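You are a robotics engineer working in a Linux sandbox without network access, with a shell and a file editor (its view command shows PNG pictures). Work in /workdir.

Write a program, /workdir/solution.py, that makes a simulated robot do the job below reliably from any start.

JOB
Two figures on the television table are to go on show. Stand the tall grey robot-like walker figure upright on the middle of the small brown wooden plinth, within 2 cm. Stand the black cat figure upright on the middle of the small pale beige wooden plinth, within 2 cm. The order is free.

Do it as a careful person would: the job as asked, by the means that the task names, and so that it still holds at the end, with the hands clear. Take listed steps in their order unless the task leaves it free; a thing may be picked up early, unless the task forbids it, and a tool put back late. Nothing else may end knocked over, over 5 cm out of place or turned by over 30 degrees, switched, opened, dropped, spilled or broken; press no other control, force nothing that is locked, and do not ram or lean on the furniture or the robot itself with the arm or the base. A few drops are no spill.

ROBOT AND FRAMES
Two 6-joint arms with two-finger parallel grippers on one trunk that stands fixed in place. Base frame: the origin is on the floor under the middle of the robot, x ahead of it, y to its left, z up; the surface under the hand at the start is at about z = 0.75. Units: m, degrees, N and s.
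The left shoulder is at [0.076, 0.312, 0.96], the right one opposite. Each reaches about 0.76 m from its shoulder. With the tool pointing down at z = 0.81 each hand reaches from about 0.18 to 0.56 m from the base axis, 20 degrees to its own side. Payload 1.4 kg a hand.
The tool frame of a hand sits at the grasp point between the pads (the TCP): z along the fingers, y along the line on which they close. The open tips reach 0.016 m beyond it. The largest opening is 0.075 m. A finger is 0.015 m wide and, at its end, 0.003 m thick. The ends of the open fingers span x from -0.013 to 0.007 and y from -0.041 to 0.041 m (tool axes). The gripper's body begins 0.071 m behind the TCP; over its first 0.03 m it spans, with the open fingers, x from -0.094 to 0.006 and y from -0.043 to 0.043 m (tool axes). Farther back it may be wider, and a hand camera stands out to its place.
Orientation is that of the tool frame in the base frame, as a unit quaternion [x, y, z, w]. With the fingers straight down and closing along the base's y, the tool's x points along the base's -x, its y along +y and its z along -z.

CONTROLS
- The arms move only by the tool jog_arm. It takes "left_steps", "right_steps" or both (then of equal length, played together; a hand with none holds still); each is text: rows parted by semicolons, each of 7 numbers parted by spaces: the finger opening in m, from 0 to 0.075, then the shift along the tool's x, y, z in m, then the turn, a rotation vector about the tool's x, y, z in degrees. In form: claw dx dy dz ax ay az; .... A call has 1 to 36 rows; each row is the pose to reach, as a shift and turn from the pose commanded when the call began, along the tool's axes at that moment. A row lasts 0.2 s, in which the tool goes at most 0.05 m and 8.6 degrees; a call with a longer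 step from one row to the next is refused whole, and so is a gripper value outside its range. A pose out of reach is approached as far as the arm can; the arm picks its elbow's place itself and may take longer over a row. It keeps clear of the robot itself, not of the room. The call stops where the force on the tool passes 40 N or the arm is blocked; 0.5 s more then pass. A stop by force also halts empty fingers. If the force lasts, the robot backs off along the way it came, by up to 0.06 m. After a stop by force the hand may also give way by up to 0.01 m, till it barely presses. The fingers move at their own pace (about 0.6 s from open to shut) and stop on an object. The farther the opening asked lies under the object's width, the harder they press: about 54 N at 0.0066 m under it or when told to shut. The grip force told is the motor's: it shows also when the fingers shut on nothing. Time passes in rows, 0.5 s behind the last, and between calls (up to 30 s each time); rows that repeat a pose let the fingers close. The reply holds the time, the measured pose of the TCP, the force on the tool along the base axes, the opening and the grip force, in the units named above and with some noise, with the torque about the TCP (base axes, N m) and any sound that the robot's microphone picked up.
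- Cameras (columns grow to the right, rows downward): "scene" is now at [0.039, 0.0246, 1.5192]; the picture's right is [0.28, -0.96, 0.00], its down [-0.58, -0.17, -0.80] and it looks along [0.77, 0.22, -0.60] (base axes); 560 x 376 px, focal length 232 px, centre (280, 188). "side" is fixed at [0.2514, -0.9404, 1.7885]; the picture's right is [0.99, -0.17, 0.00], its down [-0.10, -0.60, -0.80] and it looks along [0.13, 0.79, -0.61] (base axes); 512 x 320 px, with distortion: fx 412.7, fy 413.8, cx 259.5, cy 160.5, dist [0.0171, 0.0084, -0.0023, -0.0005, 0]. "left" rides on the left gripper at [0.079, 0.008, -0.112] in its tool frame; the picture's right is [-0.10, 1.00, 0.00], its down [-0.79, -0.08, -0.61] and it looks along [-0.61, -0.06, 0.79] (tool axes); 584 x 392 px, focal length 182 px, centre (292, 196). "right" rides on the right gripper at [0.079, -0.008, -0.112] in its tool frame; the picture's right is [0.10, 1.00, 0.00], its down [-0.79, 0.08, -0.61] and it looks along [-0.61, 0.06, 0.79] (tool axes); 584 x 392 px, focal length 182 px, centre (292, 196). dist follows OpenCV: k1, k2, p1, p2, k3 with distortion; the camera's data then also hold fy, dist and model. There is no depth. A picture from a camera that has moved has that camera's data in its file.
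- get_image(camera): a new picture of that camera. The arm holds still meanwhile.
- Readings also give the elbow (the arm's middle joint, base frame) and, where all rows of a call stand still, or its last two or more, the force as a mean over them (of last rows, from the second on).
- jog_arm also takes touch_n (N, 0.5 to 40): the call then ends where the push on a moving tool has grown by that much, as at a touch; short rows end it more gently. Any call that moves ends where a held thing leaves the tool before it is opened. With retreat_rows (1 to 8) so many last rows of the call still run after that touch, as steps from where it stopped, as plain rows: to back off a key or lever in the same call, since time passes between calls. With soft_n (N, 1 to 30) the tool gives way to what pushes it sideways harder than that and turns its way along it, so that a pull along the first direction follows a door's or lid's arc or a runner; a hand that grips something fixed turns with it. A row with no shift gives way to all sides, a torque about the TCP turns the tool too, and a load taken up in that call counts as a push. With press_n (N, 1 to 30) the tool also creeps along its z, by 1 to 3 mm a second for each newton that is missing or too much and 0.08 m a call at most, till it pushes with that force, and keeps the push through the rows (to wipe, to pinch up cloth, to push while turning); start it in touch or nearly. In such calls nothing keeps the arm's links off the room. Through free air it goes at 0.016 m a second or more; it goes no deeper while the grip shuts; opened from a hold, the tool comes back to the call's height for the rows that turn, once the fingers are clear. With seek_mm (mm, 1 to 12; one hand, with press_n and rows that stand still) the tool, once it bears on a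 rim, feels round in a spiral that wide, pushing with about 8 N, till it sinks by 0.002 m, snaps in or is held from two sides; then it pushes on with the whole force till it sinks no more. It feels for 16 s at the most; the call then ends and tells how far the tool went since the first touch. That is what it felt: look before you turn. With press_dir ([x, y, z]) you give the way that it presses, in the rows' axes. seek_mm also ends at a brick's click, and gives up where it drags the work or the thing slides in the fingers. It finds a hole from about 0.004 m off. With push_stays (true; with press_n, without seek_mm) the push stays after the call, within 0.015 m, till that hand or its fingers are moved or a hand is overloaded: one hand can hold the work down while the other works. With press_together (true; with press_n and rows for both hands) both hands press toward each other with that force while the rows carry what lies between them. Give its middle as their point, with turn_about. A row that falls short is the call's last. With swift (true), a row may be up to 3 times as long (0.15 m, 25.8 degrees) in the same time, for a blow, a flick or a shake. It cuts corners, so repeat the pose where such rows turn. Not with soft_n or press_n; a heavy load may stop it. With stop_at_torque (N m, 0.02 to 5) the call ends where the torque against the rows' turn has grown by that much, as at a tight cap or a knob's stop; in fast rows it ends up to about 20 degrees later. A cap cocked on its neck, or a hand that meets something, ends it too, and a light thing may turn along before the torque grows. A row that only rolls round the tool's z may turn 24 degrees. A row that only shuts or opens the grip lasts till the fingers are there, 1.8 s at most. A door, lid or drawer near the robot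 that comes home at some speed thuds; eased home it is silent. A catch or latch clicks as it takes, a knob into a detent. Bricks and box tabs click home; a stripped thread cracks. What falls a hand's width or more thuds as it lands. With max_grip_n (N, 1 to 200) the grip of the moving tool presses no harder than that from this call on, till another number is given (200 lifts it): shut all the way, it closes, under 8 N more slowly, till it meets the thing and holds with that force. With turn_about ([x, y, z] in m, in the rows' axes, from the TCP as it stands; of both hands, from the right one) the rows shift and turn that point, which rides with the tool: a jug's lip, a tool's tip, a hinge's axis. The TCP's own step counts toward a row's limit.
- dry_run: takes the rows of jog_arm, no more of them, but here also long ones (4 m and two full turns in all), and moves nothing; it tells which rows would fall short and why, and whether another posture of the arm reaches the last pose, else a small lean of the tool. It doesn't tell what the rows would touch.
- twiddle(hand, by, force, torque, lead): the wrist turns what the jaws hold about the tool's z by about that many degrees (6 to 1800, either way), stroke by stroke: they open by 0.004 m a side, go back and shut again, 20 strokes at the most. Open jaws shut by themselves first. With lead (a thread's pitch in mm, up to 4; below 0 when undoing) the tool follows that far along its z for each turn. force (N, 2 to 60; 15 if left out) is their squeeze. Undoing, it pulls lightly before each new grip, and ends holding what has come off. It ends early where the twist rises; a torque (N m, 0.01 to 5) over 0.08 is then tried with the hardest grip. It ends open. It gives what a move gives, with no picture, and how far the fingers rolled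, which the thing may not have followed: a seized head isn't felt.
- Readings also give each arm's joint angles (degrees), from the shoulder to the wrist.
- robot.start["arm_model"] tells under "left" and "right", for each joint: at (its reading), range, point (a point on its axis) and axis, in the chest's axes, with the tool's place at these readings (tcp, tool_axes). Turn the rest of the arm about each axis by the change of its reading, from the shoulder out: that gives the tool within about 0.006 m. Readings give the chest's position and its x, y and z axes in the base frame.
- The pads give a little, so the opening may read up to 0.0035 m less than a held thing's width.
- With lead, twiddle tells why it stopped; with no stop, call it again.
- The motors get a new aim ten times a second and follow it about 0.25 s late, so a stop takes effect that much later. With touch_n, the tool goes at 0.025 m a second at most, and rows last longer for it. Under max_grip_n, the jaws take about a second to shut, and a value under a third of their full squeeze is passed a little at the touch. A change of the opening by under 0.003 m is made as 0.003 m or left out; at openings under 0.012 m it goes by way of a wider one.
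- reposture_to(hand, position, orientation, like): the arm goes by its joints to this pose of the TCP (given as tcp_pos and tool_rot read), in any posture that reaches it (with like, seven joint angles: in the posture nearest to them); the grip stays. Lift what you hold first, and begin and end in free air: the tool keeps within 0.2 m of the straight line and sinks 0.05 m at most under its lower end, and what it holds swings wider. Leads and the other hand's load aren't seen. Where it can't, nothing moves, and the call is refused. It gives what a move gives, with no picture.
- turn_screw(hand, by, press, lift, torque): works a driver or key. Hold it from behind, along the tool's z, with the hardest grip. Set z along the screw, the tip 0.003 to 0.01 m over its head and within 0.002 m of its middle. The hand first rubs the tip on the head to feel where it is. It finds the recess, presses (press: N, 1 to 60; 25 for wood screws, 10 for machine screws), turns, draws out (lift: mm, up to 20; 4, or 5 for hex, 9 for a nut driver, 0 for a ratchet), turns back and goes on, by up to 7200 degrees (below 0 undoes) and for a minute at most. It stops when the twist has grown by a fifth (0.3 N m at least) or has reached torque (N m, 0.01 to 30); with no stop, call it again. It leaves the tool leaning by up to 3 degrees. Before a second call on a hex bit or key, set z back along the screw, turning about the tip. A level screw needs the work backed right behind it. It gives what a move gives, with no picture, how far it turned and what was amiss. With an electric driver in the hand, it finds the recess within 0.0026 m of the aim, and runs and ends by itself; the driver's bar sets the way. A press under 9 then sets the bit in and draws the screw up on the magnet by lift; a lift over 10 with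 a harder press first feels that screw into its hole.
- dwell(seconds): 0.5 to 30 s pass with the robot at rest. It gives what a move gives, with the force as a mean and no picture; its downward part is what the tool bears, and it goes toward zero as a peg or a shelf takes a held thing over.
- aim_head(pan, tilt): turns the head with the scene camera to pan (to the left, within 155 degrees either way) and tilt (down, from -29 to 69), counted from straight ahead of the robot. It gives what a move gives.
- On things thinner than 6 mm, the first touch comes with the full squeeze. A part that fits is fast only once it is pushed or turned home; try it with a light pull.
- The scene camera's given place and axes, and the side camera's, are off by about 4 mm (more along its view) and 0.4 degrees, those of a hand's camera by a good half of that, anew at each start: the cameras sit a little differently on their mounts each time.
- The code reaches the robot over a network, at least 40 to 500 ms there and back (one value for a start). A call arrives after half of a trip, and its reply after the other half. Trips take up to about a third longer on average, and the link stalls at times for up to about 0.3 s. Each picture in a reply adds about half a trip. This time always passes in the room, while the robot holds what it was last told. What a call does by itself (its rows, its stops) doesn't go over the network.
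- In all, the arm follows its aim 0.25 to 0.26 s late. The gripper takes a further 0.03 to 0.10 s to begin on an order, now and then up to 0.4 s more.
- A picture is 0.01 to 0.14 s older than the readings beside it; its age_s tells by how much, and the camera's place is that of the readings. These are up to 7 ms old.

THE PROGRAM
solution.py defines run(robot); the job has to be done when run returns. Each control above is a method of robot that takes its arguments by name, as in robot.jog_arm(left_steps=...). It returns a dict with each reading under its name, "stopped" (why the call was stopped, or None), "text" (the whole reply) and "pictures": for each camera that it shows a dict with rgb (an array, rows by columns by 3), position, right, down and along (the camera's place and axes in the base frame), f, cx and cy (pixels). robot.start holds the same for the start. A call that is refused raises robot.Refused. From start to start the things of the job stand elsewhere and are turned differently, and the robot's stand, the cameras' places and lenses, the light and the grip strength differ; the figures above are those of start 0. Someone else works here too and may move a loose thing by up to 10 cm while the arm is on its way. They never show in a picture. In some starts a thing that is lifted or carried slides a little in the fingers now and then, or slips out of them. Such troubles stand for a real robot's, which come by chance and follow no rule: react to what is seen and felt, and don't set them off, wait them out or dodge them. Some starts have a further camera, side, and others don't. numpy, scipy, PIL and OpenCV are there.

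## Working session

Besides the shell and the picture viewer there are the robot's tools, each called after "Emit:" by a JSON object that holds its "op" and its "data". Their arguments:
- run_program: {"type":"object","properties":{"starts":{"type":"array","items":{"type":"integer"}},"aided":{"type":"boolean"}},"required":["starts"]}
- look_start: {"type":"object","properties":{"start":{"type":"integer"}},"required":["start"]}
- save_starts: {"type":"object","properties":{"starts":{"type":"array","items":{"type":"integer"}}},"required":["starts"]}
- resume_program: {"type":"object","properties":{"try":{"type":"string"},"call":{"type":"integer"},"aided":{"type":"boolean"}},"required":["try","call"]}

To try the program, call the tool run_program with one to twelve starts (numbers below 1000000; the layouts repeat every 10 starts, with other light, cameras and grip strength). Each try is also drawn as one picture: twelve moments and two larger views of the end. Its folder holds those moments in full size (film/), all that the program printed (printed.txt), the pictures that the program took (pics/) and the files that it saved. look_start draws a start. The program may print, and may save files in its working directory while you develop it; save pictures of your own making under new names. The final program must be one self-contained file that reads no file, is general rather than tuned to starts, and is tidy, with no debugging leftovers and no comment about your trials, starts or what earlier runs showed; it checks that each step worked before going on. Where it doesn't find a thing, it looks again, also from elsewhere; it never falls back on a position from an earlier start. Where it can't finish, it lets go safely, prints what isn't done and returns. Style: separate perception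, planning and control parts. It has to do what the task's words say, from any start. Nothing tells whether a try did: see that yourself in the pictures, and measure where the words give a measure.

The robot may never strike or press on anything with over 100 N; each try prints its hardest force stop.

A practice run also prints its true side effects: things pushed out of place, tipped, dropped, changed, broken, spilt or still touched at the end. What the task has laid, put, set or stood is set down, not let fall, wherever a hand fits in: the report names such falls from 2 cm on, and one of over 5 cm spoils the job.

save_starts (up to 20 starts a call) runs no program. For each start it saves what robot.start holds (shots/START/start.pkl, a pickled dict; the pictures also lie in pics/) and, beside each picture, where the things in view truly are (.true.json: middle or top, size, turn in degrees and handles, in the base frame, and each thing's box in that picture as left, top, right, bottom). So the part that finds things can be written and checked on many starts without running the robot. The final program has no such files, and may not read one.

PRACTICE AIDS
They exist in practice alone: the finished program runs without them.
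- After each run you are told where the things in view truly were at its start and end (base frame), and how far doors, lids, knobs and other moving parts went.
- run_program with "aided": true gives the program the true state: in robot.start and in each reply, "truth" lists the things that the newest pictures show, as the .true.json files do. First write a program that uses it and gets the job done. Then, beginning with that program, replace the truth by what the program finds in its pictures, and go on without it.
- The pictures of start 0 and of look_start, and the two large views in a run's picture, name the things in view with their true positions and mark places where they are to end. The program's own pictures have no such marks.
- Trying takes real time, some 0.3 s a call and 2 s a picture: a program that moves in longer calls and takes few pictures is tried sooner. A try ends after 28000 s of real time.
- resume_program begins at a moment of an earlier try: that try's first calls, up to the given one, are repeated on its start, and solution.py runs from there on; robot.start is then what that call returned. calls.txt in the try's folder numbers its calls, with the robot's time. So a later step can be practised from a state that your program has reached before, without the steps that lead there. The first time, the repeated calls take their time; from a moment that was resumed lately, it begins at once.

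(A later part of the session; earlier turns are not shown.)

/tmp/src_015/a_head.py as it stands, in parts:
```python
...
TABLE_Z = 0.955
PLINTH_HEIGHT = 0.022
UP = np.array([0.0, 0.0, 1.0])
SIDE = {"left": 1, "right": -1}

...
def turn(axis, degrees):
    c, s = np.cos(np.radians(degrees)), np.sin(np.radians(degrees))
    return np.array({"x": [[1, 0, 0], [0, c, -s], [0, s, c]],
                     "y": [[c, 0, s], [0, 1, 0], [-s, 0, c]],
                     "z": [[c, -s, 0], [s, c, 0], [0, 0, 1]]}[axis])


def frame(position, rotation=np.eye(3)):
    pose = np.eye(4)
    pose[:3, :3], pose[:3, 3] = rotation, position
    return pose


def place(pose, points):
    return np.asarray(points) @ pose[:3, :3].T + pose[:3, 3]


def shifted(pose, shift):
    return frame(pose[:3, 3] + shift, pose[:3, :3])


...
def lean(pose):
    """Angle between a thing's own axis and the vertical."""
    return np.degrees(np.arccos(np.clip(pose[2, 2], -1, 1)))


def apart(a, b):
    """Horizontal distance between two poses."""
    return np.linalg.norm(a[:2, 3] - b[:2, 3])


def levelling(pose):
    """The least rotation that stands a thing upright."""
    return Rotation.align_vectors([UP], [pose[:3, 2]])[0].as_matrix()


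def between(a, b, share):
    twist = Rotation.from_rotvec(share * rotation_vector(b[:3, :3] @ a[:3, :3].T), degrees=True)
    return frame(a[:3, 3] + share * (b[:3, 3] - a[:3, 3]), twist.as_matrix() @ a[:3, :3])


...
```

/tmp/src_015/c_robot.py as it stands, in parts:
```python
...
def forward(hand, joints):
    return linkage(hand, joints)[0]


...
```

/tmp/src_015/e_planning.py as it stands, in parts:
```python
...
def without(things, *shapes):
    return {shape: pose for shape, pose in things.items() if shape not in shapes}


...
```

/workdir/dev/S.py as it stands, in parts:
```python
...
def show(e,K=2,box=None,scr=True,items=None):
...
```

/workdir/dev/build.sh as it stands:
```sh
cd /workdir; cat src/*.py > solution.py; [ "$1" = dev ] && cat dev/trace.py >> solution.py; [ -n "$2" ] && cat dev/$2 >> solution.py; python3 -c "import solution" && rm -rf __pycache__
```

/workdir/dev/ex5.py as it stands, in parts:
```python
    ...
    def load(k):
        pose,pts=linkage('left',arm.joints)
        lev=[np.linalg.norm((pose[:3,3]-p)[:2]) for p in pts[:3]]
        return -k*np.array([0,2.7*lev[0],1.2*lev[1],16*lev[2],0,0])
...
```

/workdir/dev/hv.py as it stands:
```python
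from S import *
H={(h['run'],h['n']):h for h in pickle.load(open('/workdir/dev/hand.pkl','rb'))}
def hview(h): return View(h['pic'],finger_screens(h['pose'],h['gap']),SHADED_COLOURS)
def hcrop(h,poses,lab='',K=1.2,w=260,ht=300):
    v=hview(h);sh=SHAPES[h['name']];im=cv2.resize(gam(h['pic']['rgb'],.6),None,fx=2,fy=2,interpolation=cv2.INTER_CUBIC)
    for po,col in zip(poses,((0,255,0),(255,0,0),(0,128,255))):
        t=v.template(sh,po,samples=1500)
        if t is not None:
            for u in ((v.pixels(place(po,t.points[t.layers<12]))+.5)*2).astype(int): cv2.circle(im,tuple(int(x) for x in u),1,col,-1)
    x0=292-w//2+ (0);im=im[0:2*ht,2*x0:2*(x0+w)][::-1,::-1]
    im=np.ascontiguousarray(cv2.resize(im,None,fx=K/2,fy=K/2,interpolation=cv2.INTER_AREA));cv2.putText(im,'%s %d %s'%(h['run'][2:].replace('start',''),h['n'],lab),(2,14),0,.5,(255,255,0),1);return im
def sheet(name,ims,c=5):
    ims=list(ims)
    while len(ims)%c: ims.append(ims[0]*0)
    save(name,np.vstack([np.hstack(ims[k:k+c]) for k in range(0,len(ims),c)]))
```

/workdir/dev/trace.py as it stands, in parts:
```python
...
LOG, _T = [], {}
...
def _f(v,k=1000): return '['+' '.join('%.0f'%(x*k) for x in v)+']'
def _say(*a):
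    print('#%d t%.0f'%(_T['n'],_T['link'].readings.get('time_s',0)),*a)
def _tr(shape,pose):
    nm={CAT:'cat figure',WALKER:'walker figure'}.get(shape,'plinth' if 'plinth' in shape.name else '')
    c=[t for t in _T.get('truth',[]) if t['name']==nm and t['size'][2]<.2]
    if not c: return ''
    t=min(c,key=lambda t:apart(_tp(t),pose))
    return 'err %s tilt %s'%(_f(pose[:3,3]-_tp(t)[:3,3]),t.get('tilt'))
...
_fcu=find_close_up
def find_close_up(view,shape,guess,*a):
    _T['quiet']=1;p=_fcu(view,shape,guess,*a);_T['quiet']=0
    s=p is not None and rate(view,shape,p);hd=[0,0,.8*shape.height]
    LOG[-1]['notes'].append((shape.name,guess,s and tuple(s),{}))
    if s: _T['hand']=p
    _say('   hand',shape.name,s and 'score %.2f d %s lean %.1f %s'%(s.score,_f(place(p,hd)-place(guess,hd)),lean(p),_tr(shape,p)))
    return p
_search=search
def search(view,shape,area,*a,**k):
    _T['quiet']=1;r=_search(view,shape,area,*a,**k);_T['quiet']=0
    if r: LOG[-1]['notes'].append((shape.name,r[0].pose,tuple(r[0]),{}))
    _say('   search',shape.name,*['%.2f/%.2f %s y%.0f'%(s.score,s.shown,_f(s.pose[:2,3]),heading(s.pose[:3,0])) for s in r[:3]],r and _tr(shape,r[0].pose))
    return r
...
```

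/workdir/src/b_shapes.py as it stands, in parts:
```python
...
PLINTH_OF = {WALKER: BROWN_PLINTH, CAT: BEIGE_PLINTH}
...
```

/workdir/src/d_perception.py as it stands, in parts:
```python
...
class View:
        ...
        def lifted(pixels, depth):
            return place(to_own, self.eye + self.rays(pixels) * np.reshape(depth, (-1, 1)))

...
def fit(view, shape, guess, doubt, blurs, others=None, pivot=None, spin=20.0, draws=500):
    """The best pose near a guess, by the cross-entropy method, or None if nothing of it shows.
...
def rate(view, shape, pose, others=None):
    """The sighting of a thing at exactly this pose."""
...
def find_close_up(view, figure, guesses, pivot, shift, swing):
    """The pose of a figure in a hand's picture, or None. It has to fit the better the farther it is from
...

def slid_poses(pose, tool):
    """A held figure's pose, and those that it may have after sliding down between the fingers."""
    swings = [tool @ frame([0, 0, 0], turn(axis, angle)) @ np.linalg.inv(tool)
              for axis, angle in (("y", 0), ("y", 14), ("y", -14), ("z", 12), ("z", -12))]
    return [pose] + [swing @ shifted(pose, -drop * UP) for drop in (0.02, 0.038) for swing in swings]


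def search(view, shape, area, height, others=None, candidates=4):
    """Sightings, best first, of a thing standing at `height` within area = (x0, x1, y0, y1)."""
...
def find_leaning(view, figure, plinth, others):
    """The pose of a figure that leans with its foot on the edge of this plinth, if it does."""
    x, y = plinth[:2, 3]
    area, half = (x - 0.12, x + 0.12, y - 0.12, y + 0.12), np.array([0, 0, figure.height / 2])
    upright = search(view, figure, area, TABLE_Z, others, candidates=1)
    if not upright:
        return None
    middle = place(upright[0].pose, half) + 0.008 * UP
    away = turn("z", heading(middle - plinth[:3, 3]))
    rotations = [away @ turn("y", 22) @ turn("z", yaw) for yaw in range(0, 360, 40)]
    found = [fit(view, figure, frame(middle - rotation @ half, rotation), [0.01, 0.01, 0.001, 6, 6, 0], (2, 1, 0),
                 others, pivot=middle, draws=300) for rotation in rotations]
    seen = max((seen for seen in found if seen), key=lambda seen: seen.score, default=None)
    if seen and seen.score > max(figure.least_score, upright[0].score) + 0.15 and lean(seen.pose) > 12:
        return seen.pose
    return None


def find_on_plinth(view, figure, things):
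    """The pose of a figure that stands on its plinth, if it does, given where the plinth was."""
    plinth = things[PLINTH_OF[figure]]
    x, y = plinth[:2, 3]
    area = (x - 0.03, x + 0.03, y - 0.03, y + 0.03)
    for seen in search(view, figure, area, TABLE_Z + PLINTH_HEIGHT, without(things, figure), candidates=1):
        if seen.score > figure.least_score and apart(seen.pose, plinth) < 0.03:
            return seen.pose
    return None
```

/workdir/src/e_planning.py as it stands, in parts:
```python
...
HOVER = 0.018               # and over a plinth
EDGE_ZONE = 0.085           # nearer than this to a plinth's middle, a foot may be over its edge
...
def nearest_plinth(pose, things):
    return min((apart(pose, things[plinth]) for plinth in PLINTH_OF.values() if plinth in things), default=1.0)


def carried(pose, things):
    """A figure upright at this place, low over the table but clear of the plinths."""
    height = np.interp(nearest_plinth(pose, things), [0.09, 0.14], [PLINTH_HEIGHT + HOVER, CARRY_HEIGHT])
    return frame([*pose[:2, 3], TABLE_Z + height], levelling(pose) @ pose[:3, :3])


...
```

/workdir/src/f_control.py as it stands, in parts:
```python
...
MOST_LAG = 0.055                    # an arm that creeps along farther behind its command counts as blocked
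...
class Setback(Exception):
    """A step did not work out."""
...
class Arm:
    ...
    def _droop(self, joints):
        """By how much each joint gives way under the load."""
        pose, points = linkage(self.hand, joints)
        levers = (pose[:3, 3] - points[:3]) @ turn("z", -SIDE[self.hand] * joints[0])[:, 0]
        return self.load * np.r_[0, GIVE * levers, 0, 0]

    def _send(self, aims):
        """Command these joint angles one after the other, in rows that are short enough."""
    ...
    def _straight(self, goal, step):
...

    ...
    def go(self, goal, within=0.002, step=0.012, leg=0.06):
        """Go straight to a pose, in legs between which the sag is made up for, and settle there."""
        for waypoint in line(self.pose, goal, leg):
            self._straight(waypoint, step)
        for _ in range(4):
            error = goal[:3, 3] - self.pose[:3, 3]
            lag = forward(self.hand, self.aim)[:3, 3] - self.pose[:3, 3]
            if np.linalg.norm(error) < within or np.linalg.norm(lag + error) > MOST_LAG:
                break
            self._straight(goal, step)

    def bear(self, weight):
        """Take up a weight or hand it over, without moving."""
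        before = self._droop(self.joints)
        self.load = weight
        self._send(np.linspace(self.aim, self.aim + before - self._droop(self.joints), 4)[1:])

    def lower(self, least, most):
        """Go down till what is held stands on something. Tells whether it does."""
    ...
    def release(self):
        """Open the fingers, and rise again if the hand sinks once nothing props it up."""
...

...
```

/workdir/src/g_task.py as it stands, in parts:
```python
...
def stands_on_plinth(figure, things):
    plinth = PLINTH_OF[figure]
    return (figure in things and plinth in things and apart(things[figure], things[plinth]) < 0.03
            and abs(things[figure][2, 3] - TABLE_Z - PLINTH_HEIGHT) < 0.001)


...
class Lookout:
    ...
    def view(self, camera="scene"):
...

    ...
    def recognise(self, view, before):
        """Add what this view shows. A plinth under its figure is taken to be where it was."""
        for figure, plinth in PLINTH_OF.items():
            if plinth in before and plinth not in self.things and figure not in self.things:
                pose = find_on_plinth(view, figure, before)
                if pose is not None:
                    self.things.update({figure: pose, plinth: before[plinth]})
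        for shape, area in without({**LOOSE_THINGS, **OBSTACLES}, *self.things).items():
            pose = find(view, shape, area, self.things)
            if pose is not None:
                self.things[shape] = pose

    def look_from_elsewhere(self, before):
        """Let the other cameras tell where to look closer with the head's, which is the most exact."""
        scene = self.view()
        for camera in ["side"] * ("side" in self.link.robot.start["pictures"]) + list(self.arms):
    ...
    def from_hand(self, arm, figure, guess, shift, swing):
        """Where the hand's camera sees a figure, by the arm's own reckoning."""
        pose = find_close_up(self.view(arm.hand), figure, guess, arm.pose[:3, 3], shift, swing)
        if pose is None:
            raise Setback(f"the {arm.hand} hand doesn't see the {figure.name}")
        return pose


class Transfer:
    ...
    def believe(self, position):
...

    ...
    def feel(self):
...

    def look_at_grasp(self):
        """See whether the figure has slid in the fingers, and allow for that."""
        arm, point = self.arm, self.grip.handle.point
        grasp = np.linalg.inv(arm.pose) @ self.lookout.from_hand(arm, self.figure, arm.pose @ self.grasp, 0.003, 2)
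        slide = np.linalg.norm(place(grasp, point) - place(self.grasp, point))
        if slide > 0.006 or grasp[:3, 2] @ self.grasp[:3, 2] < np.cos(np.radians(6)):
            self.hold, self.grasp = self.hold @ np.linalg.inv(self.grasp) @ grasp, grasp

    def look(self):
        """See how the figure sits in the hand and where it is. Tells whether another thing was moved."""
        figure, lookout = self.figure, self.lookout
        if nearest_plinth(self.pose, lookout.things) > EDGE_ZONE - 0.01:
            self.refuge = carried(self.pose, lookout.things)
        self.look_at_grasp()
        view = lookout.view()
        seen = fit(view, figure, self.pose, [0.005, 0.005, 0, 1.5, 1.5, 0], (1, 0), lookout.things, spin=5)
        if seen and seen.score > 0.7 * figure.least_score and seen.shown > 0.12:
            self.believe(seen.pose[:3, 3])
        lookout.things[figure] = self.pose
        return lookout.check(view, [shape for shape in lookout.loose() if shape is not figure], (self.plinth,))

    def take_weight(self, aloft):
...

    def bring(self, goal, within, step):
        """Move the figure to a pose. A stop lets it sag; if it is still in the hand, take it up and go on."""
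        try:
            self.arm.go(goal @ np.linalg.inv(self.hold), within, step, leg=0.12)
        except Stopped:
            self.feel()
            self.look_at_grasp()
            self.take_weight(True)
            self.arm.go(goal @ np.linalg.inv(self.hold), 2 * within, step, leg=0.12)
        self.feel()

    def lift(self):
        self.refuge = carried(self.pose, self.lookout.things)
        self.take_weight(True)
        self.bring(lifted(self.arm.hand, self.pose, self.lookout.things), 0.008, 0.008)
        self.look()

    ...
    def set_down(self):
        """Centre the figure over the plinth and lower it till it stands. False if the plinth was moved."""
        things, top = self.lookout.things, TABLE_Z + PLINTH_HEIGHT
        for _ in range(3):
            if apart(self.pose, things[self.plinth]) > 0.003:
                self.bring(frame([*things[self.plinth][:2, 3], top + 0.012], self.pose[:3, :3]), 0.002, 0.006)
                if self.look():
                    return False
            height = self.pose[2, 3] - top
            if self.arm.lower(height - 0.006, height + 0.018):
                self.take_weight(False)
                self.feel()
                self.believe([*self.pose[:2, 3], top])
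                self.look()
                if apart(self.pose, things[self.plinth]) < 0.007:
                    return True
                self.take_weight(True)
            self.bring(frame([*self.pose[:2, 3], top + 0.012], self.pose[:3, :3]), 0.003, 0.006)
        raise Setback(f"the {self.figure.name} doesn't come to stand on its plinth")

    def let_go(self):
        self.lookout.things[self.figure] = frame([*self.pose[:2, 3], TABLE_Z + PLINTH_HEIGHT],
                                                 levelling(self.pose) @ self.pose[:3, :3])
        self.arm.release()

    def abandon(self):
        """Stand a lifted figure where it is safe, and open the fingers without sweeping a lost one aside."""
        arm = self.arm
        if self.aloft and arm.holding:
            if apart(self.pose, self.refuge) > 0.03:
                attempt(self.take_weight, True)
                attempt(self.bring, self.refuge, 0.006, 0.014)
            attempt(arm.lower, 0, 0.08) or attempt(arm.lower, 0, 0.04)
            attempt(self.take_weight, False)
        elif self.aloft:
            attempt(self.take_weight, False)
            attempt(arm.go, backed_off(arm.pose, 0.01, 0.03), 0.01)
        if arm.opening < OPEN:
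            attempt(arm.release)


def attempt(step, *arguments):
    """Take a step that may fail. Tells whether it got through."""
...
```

```bash
cd /workdir/dev; cat > t.py <<'EOF'
import pickle,numpy as np
from hv import *
R=pickle.load(open('ev4.pkl','rb'))
for nm in('cat','walker'):
    A=np.array([o for k,out in R if H[k]['name']==nm for o in out if len(o)>5])
    big=(A[:,2]-A[:,1])>.6
    print(nm,len(A),'still score when unchanged',np.percentile(A[~big,1],[0,2,10,50,90,100]).round(2),'when slid',np.sort(A[big,1]).round(2))
    print('  slides',A[big,3].round(),'ang',A[big,4].round(),'gap',A[big,6].round(1))
    print('  gap unchanged',np.percentile(A[~big,6],[0,2,10,50,90,100]).round(1))
    print('  not found',[(k,o) for k,out in R if H[k]['name']==nm for o in out if len(o)==5])
EOF
python3 t.py; grep -n -v "search\|fit scene" ../runs/017_start22/trace.txt | sed -n 8,45p | cut -c1-190
```

```text
cat 96 still score when unchanged [0.92 1.06 1.24 1.45 1.71 1.83] when slid [0.18 0.25 0.26 0.31 0.32 0.37 0.38 0.55 0.59 0.61 0.62 0.65 0.74 0.76 0.76 0.77 0.78 0.8  0.8  0.8  0.81 0.83 0.85]
  slides [21. 17. 18. 18. 25. 26. 26. 26. 24. 25. 41. 20. 21. 20. 21. 19. 21. 34. 37. 37. 41. 38. 36.] ang [ 5.  3.  1.  1.  9.  9.  8. 10. 13.  9. 12.  5.  4.  4.  3.  5.  8. 13.  9. 10. 15. 11.  9.] gap [0.4 0.4 0.4 0.4 3.2 1.6 1.6 1.6 0.9 0.9 1.6 1.3 1.3 1.3 1.1 1.1 1.1 2.1 1.  1.  1.  1.  1. ]
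  gap unchanged [-0.8 -0.8 -0.3  0.   0.   0. ]
  not found []
walker 256 still score when unchanged [1.31 1.43 1.62 1.87 2.14 2.41] when slid []
  slides [] ang [] gap []
  gap unchanged [-1.8 -1.1 -0.3  0.   0.   0. ]
  not found []
24:#17 t27   go (2 calls) right at [534 -24 1040] off [-0 0 -1] 0.2deg J3 86 lag [-3 8 -10 5 -2 2] F [-5 -3 -2]
30:#19 t27    hand cat score 1.10 d [-1 2 1] lean 2.4 err [2 1 -2] tilt 0
31:#24 t34   go (5 calls) right at [579 8 1046] off [-0 2 5] 0.8deg J3 64 lag [1 -6 -7 -0 -2 1] F [2 0 -1]
32:#25 t34    hand cat score 1.29 d [-4 4 2] lean 2.7 err [-1 5 0] tilt 0
33:#26 t35   go (1 calls) right at [576 10 1044] off [-0 0 1] 0.4deg J3 65 lag [0 -7 4 -4 0 2] F [8 5 3]
34:#27 t35    hand cat score 1.26 d [0 0 1] lean 2.1 err [-3 4 1] tilt 0
35:#28 t38   set_fingers (1 calls) gap 0.0422 at [576 9 1046]
36:#29 t38    hand cat score 1.23 d [2 -4 2] lean 8.3 err [-6 13 -0] tilt 7
37:#29 t38 Transfer.lift
38:#32 t43   go (2 calls) right at [562 2 1081] off [-1 0 -2] 0.2deg J3 61 lag [1 -20 -2 -25 -1 2] F [4 1 -2]
39:#33 t43    hand cat score 1.45 d [4 -1 -1] lean 9.9 err [-6 11 1] tilt 7
45:#34 t43   look (2 calls) head in hand [-5 -3 -6] gap 42.2 foot [566 -1 991] lean 0.2 err [3 3 -3] tilt 7
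46:#34 t43 Transfer.carry
47:#37 t48   go (3 calls) right at [469 14 1105] off [5 2 19] 3.7deg J3 85 lag [5 20 15 52 -16 14] F [0 -1 5]
48:#38 t48    hand cat False
49:Setback: the right hand doesn't see the cat.
50:#38 t48 Transfer.abandon
51:#40 t52   go (1 calls) right at [558 -1 1083] off [-4 3 0] 2.0deg J3 62 lag [2 19 12 43 0 -2] F [-9 -4 -1]
52:#43 t55   lower (3 calls) [0 80] -> True at [559 -1 1083]
53:#45 t57   set_fingers (1 calls) gap 0.0749 at [546 -9 1029]
54:#48 t61   go (3 calls) right at [560 -2 1090] off [0 -0 3] 0.5deg J3 60 lag [-2 6 1 -0 -4 -2] F [4 2 3]
55:#50 t63   go (2 calls) right at [492 -44 1120] off [-0 1 0] 0.3deg J3 79 lag [-2 -4 2 7 -4 -5] F [4 3 4]
56:#52 t65   go (2 calls) right at [465 -59 1191] off [-1 1 1] 0.4deg J3 61 lag [-5 6 -8 3 -4 -3] F [-3 -1 -5]
57:#54 t71   park (2 calls) right
68:#61 t83 PLAN cat right cost 0.0 pitch 25 az 31
69:#61 t83 Transfer.take
75:#65 t90   go (2 calls) right at [465 -60 1044] off [0 1 0] 0.2deg J3 112 lag [-7 5 5 -8 -6 1] F [0 0 1]
82:#67 t90    hand cat False
83:Setback: the right hand doesn't see the cat.
84:#67 t90 Transfer.abandon
85:#69 t94   go (2 calls) right at [396 -103 1075] off [0 -2 1] 0.5deg J3 120 lag [2 -2 2 7 1 2] F [3 1 2]
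86:#71 t96   go (2 calls) right at [371 -117 1143] off [1 -1 -1] 0.1deg J3 107 lag [-6 -4 -5 5 -4 -4] F [-0 1 -3]
87:#73 t100   park (2 calls) right
98:#80 t113 PLAN cat left cost 0.1 pitch 32 az -32
99:#80 t113 Transfer.take
107:#84 t120   go (2 calls) left at [462 50 1044] off [-1 -1 1] 0.1deg J3 102 lag [-1 3 11 -9 -4 -4] F [0 0 3]
115:#86 t120    hand cat False
116:Setback: the left hand doesn't see the cat.
```

```bash
cd /workdir/dev; grep -n -v "search\|fit scene" ../runs/017_start46/trace.txt | grep -n "" | sed -n '/PLAN cat/,$p' | cut -c1-190 | head -50
```

```text
81:176:#118 t126 PLAN cat right cost 0.1 pitch 32 az 24
82:177:#118 t126 Transfer.take
83:181:#122 t135   go (2 calls) right at [470 -115 1044] off [0 0 1] 0.2deg J3 108 lag [-2 5 1 -6 -0 -1] F [2 1 3]
84:185:#124 t135    hand cat score 1.35 d [4 -9 -25] lean 4.4 err [-2 -11 -24] tilt 0
85:186:#126 t139   go (2 calls) right at [521 -103 1016] off [-0 -1 -1] 0.1deg J3 95 lag [3 6 -13 3 3 -0] F [-6 -3 -3]
86:190:#128 t139    hand cat score 1.28 d [-0 3 5] lean 3.2 err [-0 -6 -20] tilt 0
87:191:#129 t142   go (1 calls) right at [573 -77 1025] off [0 -0 2] 0.4deg J3 78 lag [2 7 -11 2 -1 5] F [-8 -4 -4]
88:192:#130 t142    hand cat score 1.61 d [3 2 4] lean 5.3 err [-2 -7 -15] tilt 0
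89:193:#131 t144   set_fingers (1 calls) gap 0.0455 at [573 -77 1025]
90:194:#132 t144    hand cat score 1.62 d [4 -6 1] lean 6.6 err [-3 -5 -15] tilt 1
91:195:#132 t144 Transfer.lift
92:196:#134 t148   go (1 calls) right at [559 -83 1043] off [-1 -0 -8] 0.8deg J3 78 lag [1 -13 -19 -9 -3 5] F [0 -0 -3]
93:197:#135 t148    hand cat score 1.75 d [-1 2 -0] lean 7.1 err [-4 -6 -14] tilt 2
94:200:#136 t148   look (2 calls) head in hand [-6 -3 -6] gap 45.5 foot [548 -87 973] lean 0.8 err [-0 2 0] tilt 2
95:201:#136 t148 Transfer.carry
96:202:#137 t151   go (1 calls) right at [534 -58 1056] off [-1 0 -2] 0.7deg J3 78 lag [2 -15 -10 -16 -5 0] F [4 1 -3]
97:203:#138 t151    hand cat score 1.68 d [-1 2 -0] lean 6.4 err [-3 -8 -15] tilt 1
98:206:#139 t151   look (2 calls) head in hand [-6 -3 -7] gap 45.5 foot [526 -61 986] lean 0.6 err [1 2 -0] tilt 1
99:207:#140 t153   go (1 calls) right at [512 -34 1066] off [1 -0 1] 0.4deg J3 78 lag [3 -16 -15 -13 -4 -3] F [-2 -1 -4]
100:208:#141 t153    hand cat score 1.44 d [-3 -2 -36] lean 11.2 err [-4 9 -18] tilt 14
101:211:#142 t153   look (2 calls) head in hand [22 1 13] gap 47.6 foot [506 -18 963] lean 12.3 err [-2 10 2] tilt 10
102:212:#144 t158   go (2 calls) right at [453 33 1099] off [-1 -1 0] 0.5deg J3 48 lag [2 3 -24 -8 -3 -6] F [-11 -8 -11]
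103:213:#145 t158    hand cat score 1.67 d [4 -0 -2] lean 12.8 err [-13 -24 -9] tilt 10
104:217:#146 t158   look (2 calls) head in hand [24 -0 12] gap 46.5 foot [445 27 995] lean 0.4 err [-6 -7 4] tilt 10
105:218:#146 t158 Transfer.set_down
106:219:#149 t162   go (3 calls) right at [456 30 1092] off [1 0 -1] 0.3deg J3 52 lag [-2 -14 -12 -16 -7 -3] F [4 4 2]
107:220:#150 t162    hand cat score 1.61 d [4 2 -3] lean 13.1 err [-11 -24 -10] tilt 10
108:224:#151 t162   look (2 calls) head in hand [23 0 14] gap 46.5 foot [445 28 988] lean 0.4 err [-7 -5 4] tilt 10
109:225:#155 t167   lower (4 calls) [5 29] -> True at [458 31 1088]
110:226:#157 t168    hand cat score 1.68 d [3 0 -3] lean 11.1 err [-10 -24 -12] tilt 9
111:228:#158 t168   look (2 calls) head in hand [24 0 14] gap 46.5 foot [453 32 977] lean 1.0 err [-3 -3 -3] tilt 8
112:229:#161 t172   go (2 calls) right at [458 32 1099] off [-1 1 -0] 0.5deg J3 50 lag [2 -1 -19 -18 -2 -3] F [-4 -2 -4]
113:230:#162 t173   go (1 calls) right at [452 26 1098] off [1 1 -1] 0.4deg J3 54 lag [-2 -15 -8 -20 -5 -6] F [10 7 6]
114:231:#163 t173    hand cat score 1.57 d [4 2 -3] lean 12.2 err [-10 -24 -10] tilt 9
115:235:#164 t173   look (2 calls) head in hand [23 0 15] gap 46.5 foot [446 25 988] lean 0.7 err [-3 -4 -1] tilt 9
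116:236:#170 t179   lower (6 calls) [5 29] -> True at [454 27 1088]
117:237:#172 t180    hand cat score 1.73 d [4 0 -3] lean 12.3 err [-12 -24 -11] tilt 8
118:239:#173 t180   look (2 calls) head in hand [24 0 14] gap 46.5 foot [453 25 977] lean 1.2 err [2 -5 -3] tilt 8
119:240:#173 t180 Transfer.let_go
120:241:#174 t183   set_fingers (1 calls) gap 0.0746 at [452 26 1087]
121:242:#176 t185   go (2 calls) right at [409 -41 1117] off [-0 0 1] 0.2deg J3 72 lag [-4 -5 -1 6 -8 -4] F [4 4 4]
122:243:#178 t187   go (2 calls) right at [378 -92 1146] off [0 0 -0] 0.4deg J3 74 lag [-2 -3 -10 8 -4 -1] F [0 2 -1]
123:244:#180 t192   park (2 calls) right
124:249:#182 t193 PLAN None
```

```bash
cd /workdir; mkdir -p dev/old/src_017b; cp src/*.py dev/old/src_017b/; python3 - <<'EOF'
import re
def sub(path, old, new):
    s=open(path).read(); assert s.count(old)==1, (path, old, s.count(old)); open(path,'w').write(s.replace(old,new))

sub('src/d_perception.py','''def slid_poses(pose, tool):
    """A held figure's pose, and those that it may have after sliding down between the fingers."""
    swings = [tool @ frame([0, 0, 0], turn(axis, angle)) @ np.linalg.inv(tool)
              for axis, angle in (("y", 0), ("y", 14), ("y", -14), ("z", 12), ("z", -12))]
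    return [pose] + [swing @ shifted(pose, -drop * UP) for drop in (0.02, 0.038) for swing in swings]
''','''def find_in_fingers(view, figure, pose, tool):
    """The pose of a held figure: the expected one, unless it has clearly slid. None if it doesn't show."""
    still = fit(view, figure, pose, [0.0007] * 3 + [0.4] * 3, (0,), pivot=tool[:3, 3], spin=1)
    score = still.score if still else 0
    if score > figure.least_score + 0.1:
        return pose
    swings = [tool @ frame([0, 0, 0], turn(axis, angle)) @ np.linalg.inv(tool)
              for axis, angle in (("y", 0), ("y", 14), ("y", -14), ("z", 12), ("z", -12))]
    guesses = [pose] + [swing @ shifted(pose, -drop * UP) for drop in (0.02, 0.038) for swing in swings]
    slid = find_close_up(view, figure, guesses, tool[:3, 3], 0.003, 2)
    if slid is None:
        return pose if score > 0.8 * figure.least_score else None
    return slid if rate(view, figure, slid).score > score + 0.6 else pose
''')

sub('src/f_control.py','''        for _ in range(4):
            error = goal[:3, 3] - self.pose[:3, 3]
            lag = forward(self.hand, self.aim)[:3, 3] - self.pose[:3, 3]
            if np.linalg.norm(error) < within or np.linalg.norm(lag + error) > MOST_LAG:
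                break
            self._straight(goal, step)
''','''        for _ in range(4):
            here = self.pose[:3, 3]
            error, lag = goal[:3, 3] - here, forward(self.hand, self.aim)[:3, 3] - here
            if np.linalg.norm(error) < within or np.linalg.norm(lag + error) > MOST_LAG:
                break
            self._straight(goal, step)
            propped_up = error[2] < -0.01 and self.pose[2, 3] > here[2] - 0.002
            if propped_up:
                break
''')

g='src/g_task.py'
sub(g,'''            if pose is not None:
                self.things[shape] = pose

    def look_from_elsewhere''','''            if pose is not None:
                self.things[shape] = pose
        for figure, plinth in itertools.product(PLINTH_OF, PLINTH_OF.values()):
            under, upright = {**before, **self.things}.get(plinth), self.things.get(figure)
            if under is not None and (upright is None or 0.03 < apart(upright, under) < EDGE_ZONE + 0.01):
                pose = find_leaning(view, figure, under, without(self.things, figure))
                if pose is not None:
                    self.things.update({figure: pose, plinth: under})

    def look_from_elsewhere''')
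sub(g,"pose = find_close_up(self.view(arm.hand), figure, guess, arm.pose[:3, 3], shift, swing)","pose = find_close_up(self.view(arm.hand), figure, [guess], arm.pose[:3, 3], shift, swing)")
sub(g,'''        """See whether the figure has slid in the fingers, and allow for that."""
        arm, point = self.arm, self.grip.handle.point
        grasp = np.linalg.inv(arm.pose) @ self.lookout.from_hand(arm, self.figure, arm.pose @ self.grasp, 0.003, 2)
        slide = np.linalg.norm(place(grasp, point) - place(self.grasp, point))
        if slide > 0.006 or grasp[:3, 2] @ self.grasp[:3, 2] < np.cos(np.radians(6)):
            self.hold, self.grasp = self.hold @ np.linalg.inv(self.grasp) @ grasp, grasp
''','''        """See whether the figure has slid in the fingers. If so it needs a new grip, unless it is nearly home."""
        arm, figure = self.arm, self.figure
        expected = arm.pose @ self.grasp
        seen = find_in_fingers(self.lookout.view(arm.hand), figure, expected, arm.pose)
        if seen is None:
            self.believe([*self.pose[:2, 3], TABLE_Z])
            raise Setback(f"the {figure.name} doesn't show in the fingers")
        if seen is not expected:
            grasp = np.linalg.inv(arm.pose) @ seen
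            self.hold, self.grasp = self.hold @ np.linalg.inv(self.grasp) @ grasp, grasp
            if apart(self.pose, self.lookout.things[self.plinth]) > 0.04:
                raise Setback(f"the {figure.name} has slid in the fingers")
''')
sub(g,"if nearest_plinth(self.pose, lookout.things) > EDGE_ZONE - 0.01:","if nearest_plinth(self.pose, lookout.things) > EDGE_ZONE + 0.01:")
sub(g,'''        """Centre the figure over the plinth and lower it till it stands. False if the plinth was moved."""
        things, top = self.lookout.things, TABLE_Z + PLINTH_HEIGHT
        for _ in range(3):
            if apart(self.pose, things[self.plinth]) > 0.003:
                self.bring(frame([*things[self.plinth][:2, 3], top + 0.012], self.pose[:3, :3]), 0.002, 0.006)
                if self.look():
                    return False
            height = self.pose[2, 3] - top
            if self.arm.lower(height - 0.006, height + 0.018):
                self.take_weight(False)
                self.feel()
                self.believe([*self.pose[:2, 3], top])
                self.look()
                if apart(self.pose, things[self.plinth]) < 0.007:
                    return True
                self.take_weight(True)
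            self.bring(frame([*self.pose[:2, 3], top + 0.012], self.pose[:3, :3]), 0.003, 0.006)
        raise Setback(f"the {self.figure.name} doesn't come to stand on its plinth")

    def let_go(self):
        self.lookout.things[self.figure] = frame([*self.pose[:2, 3], TABLE_Z + PLINTH_HEIGHT],
                                                 levelling(self.pose) @ self.pose[:3, :3])
        self.arm.release()
''','''        """Centre the figure over the plinth and lower it till it stands. False if the plinth was moved."""
        things = self.lookout.things
        for _ in range(4):
            if self.pose[2, 3] < PLINTH_TOP + 0.005:
                self.take_weight(True)
                self.bring(upright(self.pose, PLINTH_TOP + 0.012), 0.003, 0.006)
            if apart(self.pose, things[self.plinth]) > 0.003:
                centred = frame(things[self.plinth][:3, 3], self.pose[:3, :3])
                self.bring(upright(centred, PLINTH_TOP + 0.012), 0.002, 0.006)
                if self.look():
                    return False
            height = self.pose[2, 3] - PLINTH_TOP
            if self.arm.lower(height - 0.006, height + 0.018):
                self.take_weight(False)
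                self.feel()
                self.believe([*self.pose[:2, 3], PLINTH_TOP])
                self.look()
                if apart(self.pose, things[self.plinth]) < 0.007 and lean(self.pose) < 6:
                    return True
        raise Setback(f"the {self.figure.name} doesn't come to stand on its plinth")

    def let_go(self):
        self.lookout.things[self.figure] = upright(self.pose, PLINTH_TOP)
        self.arm.release()
''')
sub(g,'''                attempt(self.take_weight, True)
                attempt(self.bring, self.refuge, 0.006, 0.014)
''','''                attempt(self.bring, carried(self.pose, self.lookout.things), 0.006, 0.008)
                attempt(self.bring, upright(self.refuge, max(self.pose[2, 3], self.refuge[2, 3])), 0.006, 0.014)
''')
sub('src/a_head.py','''def between(a, b, share):''','''def upright(pose, height):
    """A thing stood upright over the same spot, with its foot at this height."""
    return frame([*pose[:2, 3], height], levelling(pose) @ pose[:3, :3])


def between(a, b, share):''')
sub('src/a_head.py','''PLINTH_HEIGHT = 0.022
''','''PLINTH_HEIGHT = 0.022
PLINTH_TOP = TABLE_Z + PLINTH_HEIGHT
''')
sub('src/e_planning.py',"    return frame([*pose[:2, 3], TABLE_Z + height], levelling(pose) @ pose[:3, :3])","    return upright(pose, TABLE_Z + height)")
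sub('src/d_perception.py',"area, TABLE_Z + PLINTH_HEIGHT, without","area, PLINTH_TOP, without")
sub(g,"things[figure][2, 3] - TABLE_Z - PLINTH_HEIGHT","things[figure][2, 3] - PLINTH_TOP")
s=open('src/d_perception.py').read()
s=s.replace("upright = search(view, figure, area, TABLE_Z, others, candidates=1)\n    if not upright:","standing = search(view, figure, area, TABLE_Z, others, candidates=1)\n    if not standing:").replace("upright[0]","standing[0]")
open('src/d_perception.py','w').write(s)
sub(g,"under, upright = {**before","under, standing = {**before")
sub(g,"(upright is None or 0.03 < apart(upright, under)","(standing is None or 0.03 < apart(standing, under)")
EOF
grep -n "upright" src/*.py
```

```text
src/a_head.py:67:    """The least rotation that stands a thing upright."""
src/a_head.py:71:def upright(pose, height):
src/a_head.py:72:    """A thing stood upright over the same spot, with its foot at this height."""
src/e_planning.py:122:    """A figure upright at this place, low over the table but clear of the plinths."""
src/e_planning.py:124:    return upright(pose, TABLE_Z + height)
src/g_task.py:254:                self.bring(upright(self.pose, PLINTH_TOP + 0.012), 0.003, 0.006)
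src/g_task.py:257:                self.bring(upright(centred, PLINTH_TOP + 0.012), 0.002, 0.006)
src/g_task.py:271:        self.lookout.things[self.figure] = upright(self.pose, PLINTH_TOP)
src/g_task.py:280:                attempt(self.bring, upright(self.refuge, max(self.pose[2, 3], self.refuge[2, 3])), 0.006, 0.014)
```

```bash
cd /workdir; cat > dev/ed.py <<'EOF'
def sub(path, old, new):
    path={'a':'src/a_head.py','b':'src/b_shapes.py','c':'src/c_robot.py','d':'src/d_perception.py','e':'src/e_planning.py','f':'src/f_control.py','g':'src/g_task.py'}.get(path,path)
    path='/workdir/'+path
    s=open(path).read(); assert s.count(old)==1, (path, old, s.count(old)); open(path,'w').write(s.replace(old,new))
EOF
cd dev; python3 - <<'EOF'
from ed import sub
sub('g','''                attempt(self.bring, carried(self.pose, self.lookout.things), 0.006, 0.008)
                attempt(self.bring, upright(self.refuge, max(self.pose[2, 3], self.refuge[2, 3])), 0.006, 0.014)
''','''                for spot in (self.pose, self.refuge):
                    attempt(self.bring, upright(spot, PLINTH_TOP + HOVER), 0.006, 0.01)
''')
sub('g','if apart(self.pose, self.lookout.things[self.plinth]) > 0.04:','if nearest_plinth(self.pose, self.lookout.things) > 0.04:')
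sub('g','''take it up and go on."""
        try:''','''take it up and go on."""
        self.take_weight(True)
        try:''')
sub('g','''        self.take_weight(True)
        self.bring(lifted(''','''        self.bring(lifted(''')
sub('g','''                self.take_weight(True)
                self.bring(upright(self.pose, PLINTH_TOP + 0.012)''','''                self.bring(upright(self.pose, PLINTH_TOP + 0.012)''')
sub('f','''        before = self._droop(self.joints)
        self.load = weight
        self._send(np.linspace(self.aim, self.aim + before - self._droop(self.joints), 4)[1:])
''','''        if weight != self.load:
            before, self.load = self._droop(self.joints), weight
            self._send(np.linspace(self.aim, self.aim + before - self._droop(self.joints), 4)[1:])
''')
sub('dev/trace.py','''def find_close_up(view,shape,guess,*a):
    _T['quiet']=1;p=_fcu(view,shape,guess,*a);_T['quiet']=0
''','''def find_close_up(view,shape,guesses,*a):
    q=_T.get('quiet');_T['quiet']=1;p=_fcu(view,shape,guesses,*a);_T['quiet']=q;guess=guesses[0]
''')
sub('dev/trace.py','''_search=search
''','''_fif=find_in_fingers
def find_in_fingers(view,shape,pose,tool):
    p=_fif(view,shape,pose,tool)
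    if p is not None: _T['hand']=p
    if p is not pose: _say('  ! slid' if p is not None else '  ! not in fingers')
    return p
_fl=find_leaning
def find_leaning(view,shape,*a):
    _T['quiet']=1;p=_fl(view,shape,*a);_T['quiet']=0
    _say('   leaning?' if p is None else '  ! leaning',shape.name,p is not None and '%s %.0f %s'%(_f(p[:3,3]),lean(p),_tr(shape,p)))
    return p
_search=search
''')
sub('dev/trace.py',"_T['quiet']=1;r=_search(view,shape,area,*a,**k);_T['quiet']=0","q=_T.get('quiet');_T['quiet']=1;r=_search(view,shape,area,*a,**k);_T['quiet']=q")
EOF
cd ..; sh dev/build.sh dev; sed -n 50,58p runs/017_start22/calls.txt | cut -c1-120; grep -n "#5[4-9] \|#6[01] " runs/017_start22/trace.txt | cut -c1-200
```

```text
50 63.1 s jog_arm
51 64.1 s jog_arm
52 65.2 s jog_arm
53 70.0 s jog_arm
54 70.8 s reposture_to
55 71.9 s aim_head
56 72.0 s get_image
57 77.0 s aim_head
58 77.1 s get_image
57:#54 t71   park (2 calls) right
58:#56 t72    search walker -0.01/0.99 [401 182] y-80 -0.02/1.00 [398 185] y80 -0.02/0.97 [405 193] y175 err [-289 137 22] tilt 0
59:#56 t72    search cat 1.11/0.77 [527 -4] y28 0.58/0.81 [515 -1] y154 0.36/0.99 [450 1] y-6 err [-23 -0 14] tilt 19
60:#56 t72    search cat 0.89/1.00 [548 -4] y20 0.76/1.00 [778 -190] y-118 0.69/1.00 [796 -193] y54 err [-2 -1 -8] tilt 19
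61:#56 t72    search walker 1.81/1.00 [694 43] y172 1.77/1.00 [693 43] y-14 1.72/1.00 [692 43] y-7 err [4 -2 0] tilt 0
62:#56 t72    search beige plinth 2.78/1.00 [470 8] y67 0.59/1.00 [425 201] y1 0.54/1.00 [538 332] y42 err [2 -1 0] tilt 0
63:#56 t72    search brown plinth 2.38/1.00 [425 202] y1 1.18/1.00 [316 -334] y2 1.07/1.00 [346 -245] y2 err [5 2 0] tilt 0
64:#56 t72    search loudspeaker 2.22/1.00 [775 -128] y3 2.21/1.00 [775 -128] y3 1.92/1.00 [777 -128] y85 
65:#56 t72    search tent card 2.81/1.00 [531 330] y52 1.46/1.00 [532 330] y179 1.33/1.00 [369 -401] y-2 
66:#58 t77    search cat 1.12/0.19 [786 -186] y-121 1.06/0.80 [553 -2] y21 0.99/0.37 [744 -175] y-178 err [236 -182 -8] tilt 19
67:#60 t80    search cat 1.20/0.80 [549 -9] y13 0.91/0.80 [545 -6] y60 0.80/0.30 [748 -177] y143 err [-1 -5 -8] tilt 19
68:#61 t83 PLAN cat right cost 0.0 pitch 25 az 31
69:#61 t83 Transfer.take
```

Emit:
{"op": "resume_program", "data": {"try": "017_start22", "call": 54, "aided": true}}

```text
start 22: the program ran to its end; ended at 204 s after 127 calls; force stops 0; side effects: none; picture: runs/018_start22/film.png
truly, at the start (base frame, m): walker figure middle [0.69, 0.045, 1.049], turned -100.0 degrees; plinth middle [0.42, 0.2, 0.966], turned 0.0 degrees; cat figure middle [0.577, 0.001, 1.032], turned -127.0 degrees; plinth middle [0.466, 0.01, 0.966], turned -114.0 degrees; sticky note pad middle [0.325, -0.51, 0.753], turned -70.0 degrees; disc mailer middle [0.455, -0.59, 0.756], turned 2.0 degrees; tent card middle [0.437, 0.59, 0.987], turned -35.0 degrees; sticky note pad middle [0.322, -0.62, 0.753], turned -115.0 degrees; remote control power key middle [0.514, -0.177, 0.976], slid to -0.0 (shut 0.0, open 0.003); remote control input key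 middle [0.551, -0.184, 0.976], slid to -0.0 (shut 0.0, open 0.003); remote control middle [0.585, -0.19, 0.963], turned 80.0 degrees; remote control louder key middle [0.585, -0.19, 0.976], slid to -0.0 (shut 0.0, open 0.003); tent card middle [0.525, 0.33, 0.978], turned -35.0 degrees; walker figure middle [0.398, 0.749, 1.059], turned -70.0 degrees; remote control quieter key middle [0.619, -0.196, 0.976], slid to -0.0 (shut 0.0, open 0.003); audio mixer mic pan knob middle [0.408, -0.73, 0.791], turned to 135.0 degrees (shut 0.0, open 270.0)
truly, at the end (base frame, m): walker figure middle [0.421, 0.202, 1.071], turned -81.0 degrees; plinth middle [0.42, 0.2, 0.966], turned 0.0 degrees; cat figure middle [0.466, 0.01, 1.054], turned -134.0 degrees; plinth middle [0.468, 0.009, 0.966], turned -113.0 degrees; tent card middle [0.437, 0.59, 0.987], turned -35.0 degrees; tent card middle [0.525, 0.33, 0.978], turned -35.0 degrees; walker figure middle [0.398, 0.749, 1.059], turned -70.0 degrees; television middle [0.643, 0.58, 1.266], turned -70.0 degrees; remote control power key middle [0.514, -0.177, 0.976], slid to -0.0 (shut 0.0, open 0.003)
truly, parts that move: remote control power key slides from 0 (shut) to 3 (open) mm: -0 at the start, -0 to -0 on the way, -0 at the end; remote control input key slides from 0 (shut) to 3 (open) mm: -0 at the start, -0 to -0 on the way, -0 at the end; remote control louder key slides from 0 (shut) to 3 (open) mm: -0 at the start, -0 to -0 on the way, -0 at the end; remote control quieter key slides from 0 (shut) to 3 (open) mm: -0 at the start, -0 to -0 on the way, -0 at the end; audio mixer mic pan knob turns from 0 (shut) to 270 (open) degrees: 135 at the start, 135 to 135 on the way, 135 at the end; audio mixer mic bass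 knob turns from 0 (shut) to 270 (open) degrees: 135 at the start, 135 to 135 on the way, 135 at the end; audio mixer mic treble knob turns from 0 (shut) to 270 (open) degrees: 135 at the start, 135 to 135 on the way, 135 at the end; television speaker volume knob turns from 0 (shut) to 270 (open) degrees: 135 at the start, 135 to 135 on the way, 135 at the end
#6 t75   ! leaning cat [526 0 967] 20 err [-23 4 4] tilt 19 | calls 127 cpu 36 wall 476
```

```bash
cd /workdir; grep -v "search\|fit scene" runs/018_start22/trace.txt | sed -n 1,45p | cut -c1-170
```

```text
#2 t72   park (2 calls) left
#4 t74   park (2 calls) right
#6 t75    leaning? cat False
#6 t75   ! leaning cat [526 0 967] 20 err [-23 4 4] tilt 19
#6 t75 PLAN cat right cost 1.3 pitch 32 az 33
#6 t75 Transfer.take
#10 t88   go (2 calls) right at [465 -64 1052] off [0 -1 0] 0.1deg J3 102 lag [-2 8 1 -2 1 -3] F [-1 -1 1]
#12 t88    hand cat score 1.36 d [1 0 -2] lean 19.6 err [-21 6 2] tilt 19
#14 t92   go (2 calls) right at [517 -41 1050] off [-1 1 1] 0.3deg J3 69 lag [-3 6 -4 3 -3 5] F [-8 -2 -4]
#16 t92    hand cat score 1.34 d [-1 1 1] lean 21.2 err [-26 5 4] tilt 19
#20 t97   go (4 calls) right at [556 -2 1051] off [1 -0 1] 0.4deg J3 55 lag [4 -7 -6 -1 -3 1] F [-3 -2 -4]
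#21 t97    hand cat score 1.50 d [-2 4 2] lean 20.9 err [-27 10 5] tilt 19
#22 t99   go (1 calls) right at [554 3 1052] off [-0 0 1] 0.1deg J3 55 lag [3 -7 -4 -1 2 5] F [-3 -2 -3]
#23 t99    hand cat score 1.48 d [-2 -0 -0] lean 20.1 err [-26 11 5] tilt 19
#24 t102   set_fingers (1 calls) gap 0.0419 at [554 3 1053]
#25 t102    hand cat score 1.35 d [0 -2 0] lean 20.5 err [-27 12 5] tilt 20
#25 t102 Transfer.lift
#27 t107   go (1 calls) right at [510 6 1078] off [-2 1 -6] 1.4deg J3 83 lag [2 -17 2 -28 4 -8] F [5 2 1]
#28 t107    fit right cat score 1.19 shown 0.60 at [504 1 989] d [-2 1 0] lean 2.7 err [-4 2 2] tilt 2
#28 t107    hand cat score 1.28 d [-1 1 1] lean 2.6 err [-5 2 2] tilt 2
#29 t107   look (2 calls) head in hand [-1 -2 -8] gap 41.6 foot [506 -5 989] lean 1.4 err [-1 -3 2] tilt 2
#29 t107 Transfer.carry
#30 t111   go (1 calls) right at [470 18 1086] off [1 -1 3] 0.4deg J3 91 lag [3 -15 3 -28 -2 -7] F [4 4 0]
#31 t111    fit right cat score 0.95 shown 0.59 at [467 14 996] d [-4 2 -1] lean 2.6 err [-2 4 1] tilt 2
#31 t111    hand cat score 1.17 d [4 4 -4] lean 4.6 err [-3 6 -2] tilt 2
#32 t111   look (2 calls) head in hand [-1 -2 -8] gap 41.6 foot [467 10 998] lean 0.4 err [-2 -1 4] tilt 2
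#32 t111 Transfer.set_down
#36 t116   go (4 calls) right at [475 16 1078] off [1 -0 -0] 0.2deg J3 92 lag [-1 -3 -10 -28 -0 -2] F [-7 -4 -6]
#37 t116    fit right cat score 0.84 shown 0.58 at [472 12 987] d [-3 2 -1] lean 2.3 err [0 2 1] tilt 2
#37 t116    hand cat score 1.17 d [0 1 -1] lean 3.8 err [-2 3 1] tilt 2
#38 t116   look (2 calls) head in hand [-1 -2 -8] gap 41.6 foot [472 10 989] lean 0.0 err [-0 0 2] tilt 2
#43 t123   lower (5 calls) [6 30] -> True at [476 18 1069]
#45 t124    fit right cat score 1.06 shown 0.59 at [473 14 977] d [-3 2 -1] lean 2.9 err [-2 4 -1] tilt 2
#45 t124    hand cat score 1.23 d [0 -2 -3] lean 4.7 err [-1 6 -2] tilt 2
#46 t124   look (2 calls) head in hand [-1 -2 -8] gap 41.6 foot [478 9 977] lean 0.5 err [3 -2 -1] tilt 2
#49 t129   go (2 calls) right at [477 19 1081] off [0 1 1] 0.5deg J3 90 lag [0 -3 -5 -30 0 0] F [-4 -3 -4]
#52 t132   go (3 calls) right at [469 17 1080] off [-0 0 0] 0.2deg J3 92 lag [-0 -6 -5 -21 -1 1] F [1 -1 -2]
#53 t132    fit right cat score 0.85 shown 0.61 at [466 14 990] d [-3 3 -1] lean 2.6 err [-1 4 1] tilt 2
#53 t132    hand cat score 1.19 d [0 0 -2] lean 3.9 err [-2 5 0] tilt 2
#54 t132   look (2 calls) head in hand [-1 -2 -8] gap 41.6 foot [466 10 989] lean 0.2 err [-1 -0 0] tilt 2
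#59 t138   lower (5 calls) [6 30] -> True at [471 17 1069]
#61 t139    fit right cat score 0.85 shown 0.60 at [468 13 978] d [-3 1 -1] lean 2.6 err [1 2 0] tilt 2
#61 t139    hand cat score 1.17 d [-0 -4 -0] lean 5.8 err [-2 3 1] tilt 2
#62 t139   look (2 calls) head in hand [-1 -2 -8] gap 41.6 foot [469 12 977] lean 0.7 err [1 1 -1] tilt 2
#62 t139 Transfer.let_go
```

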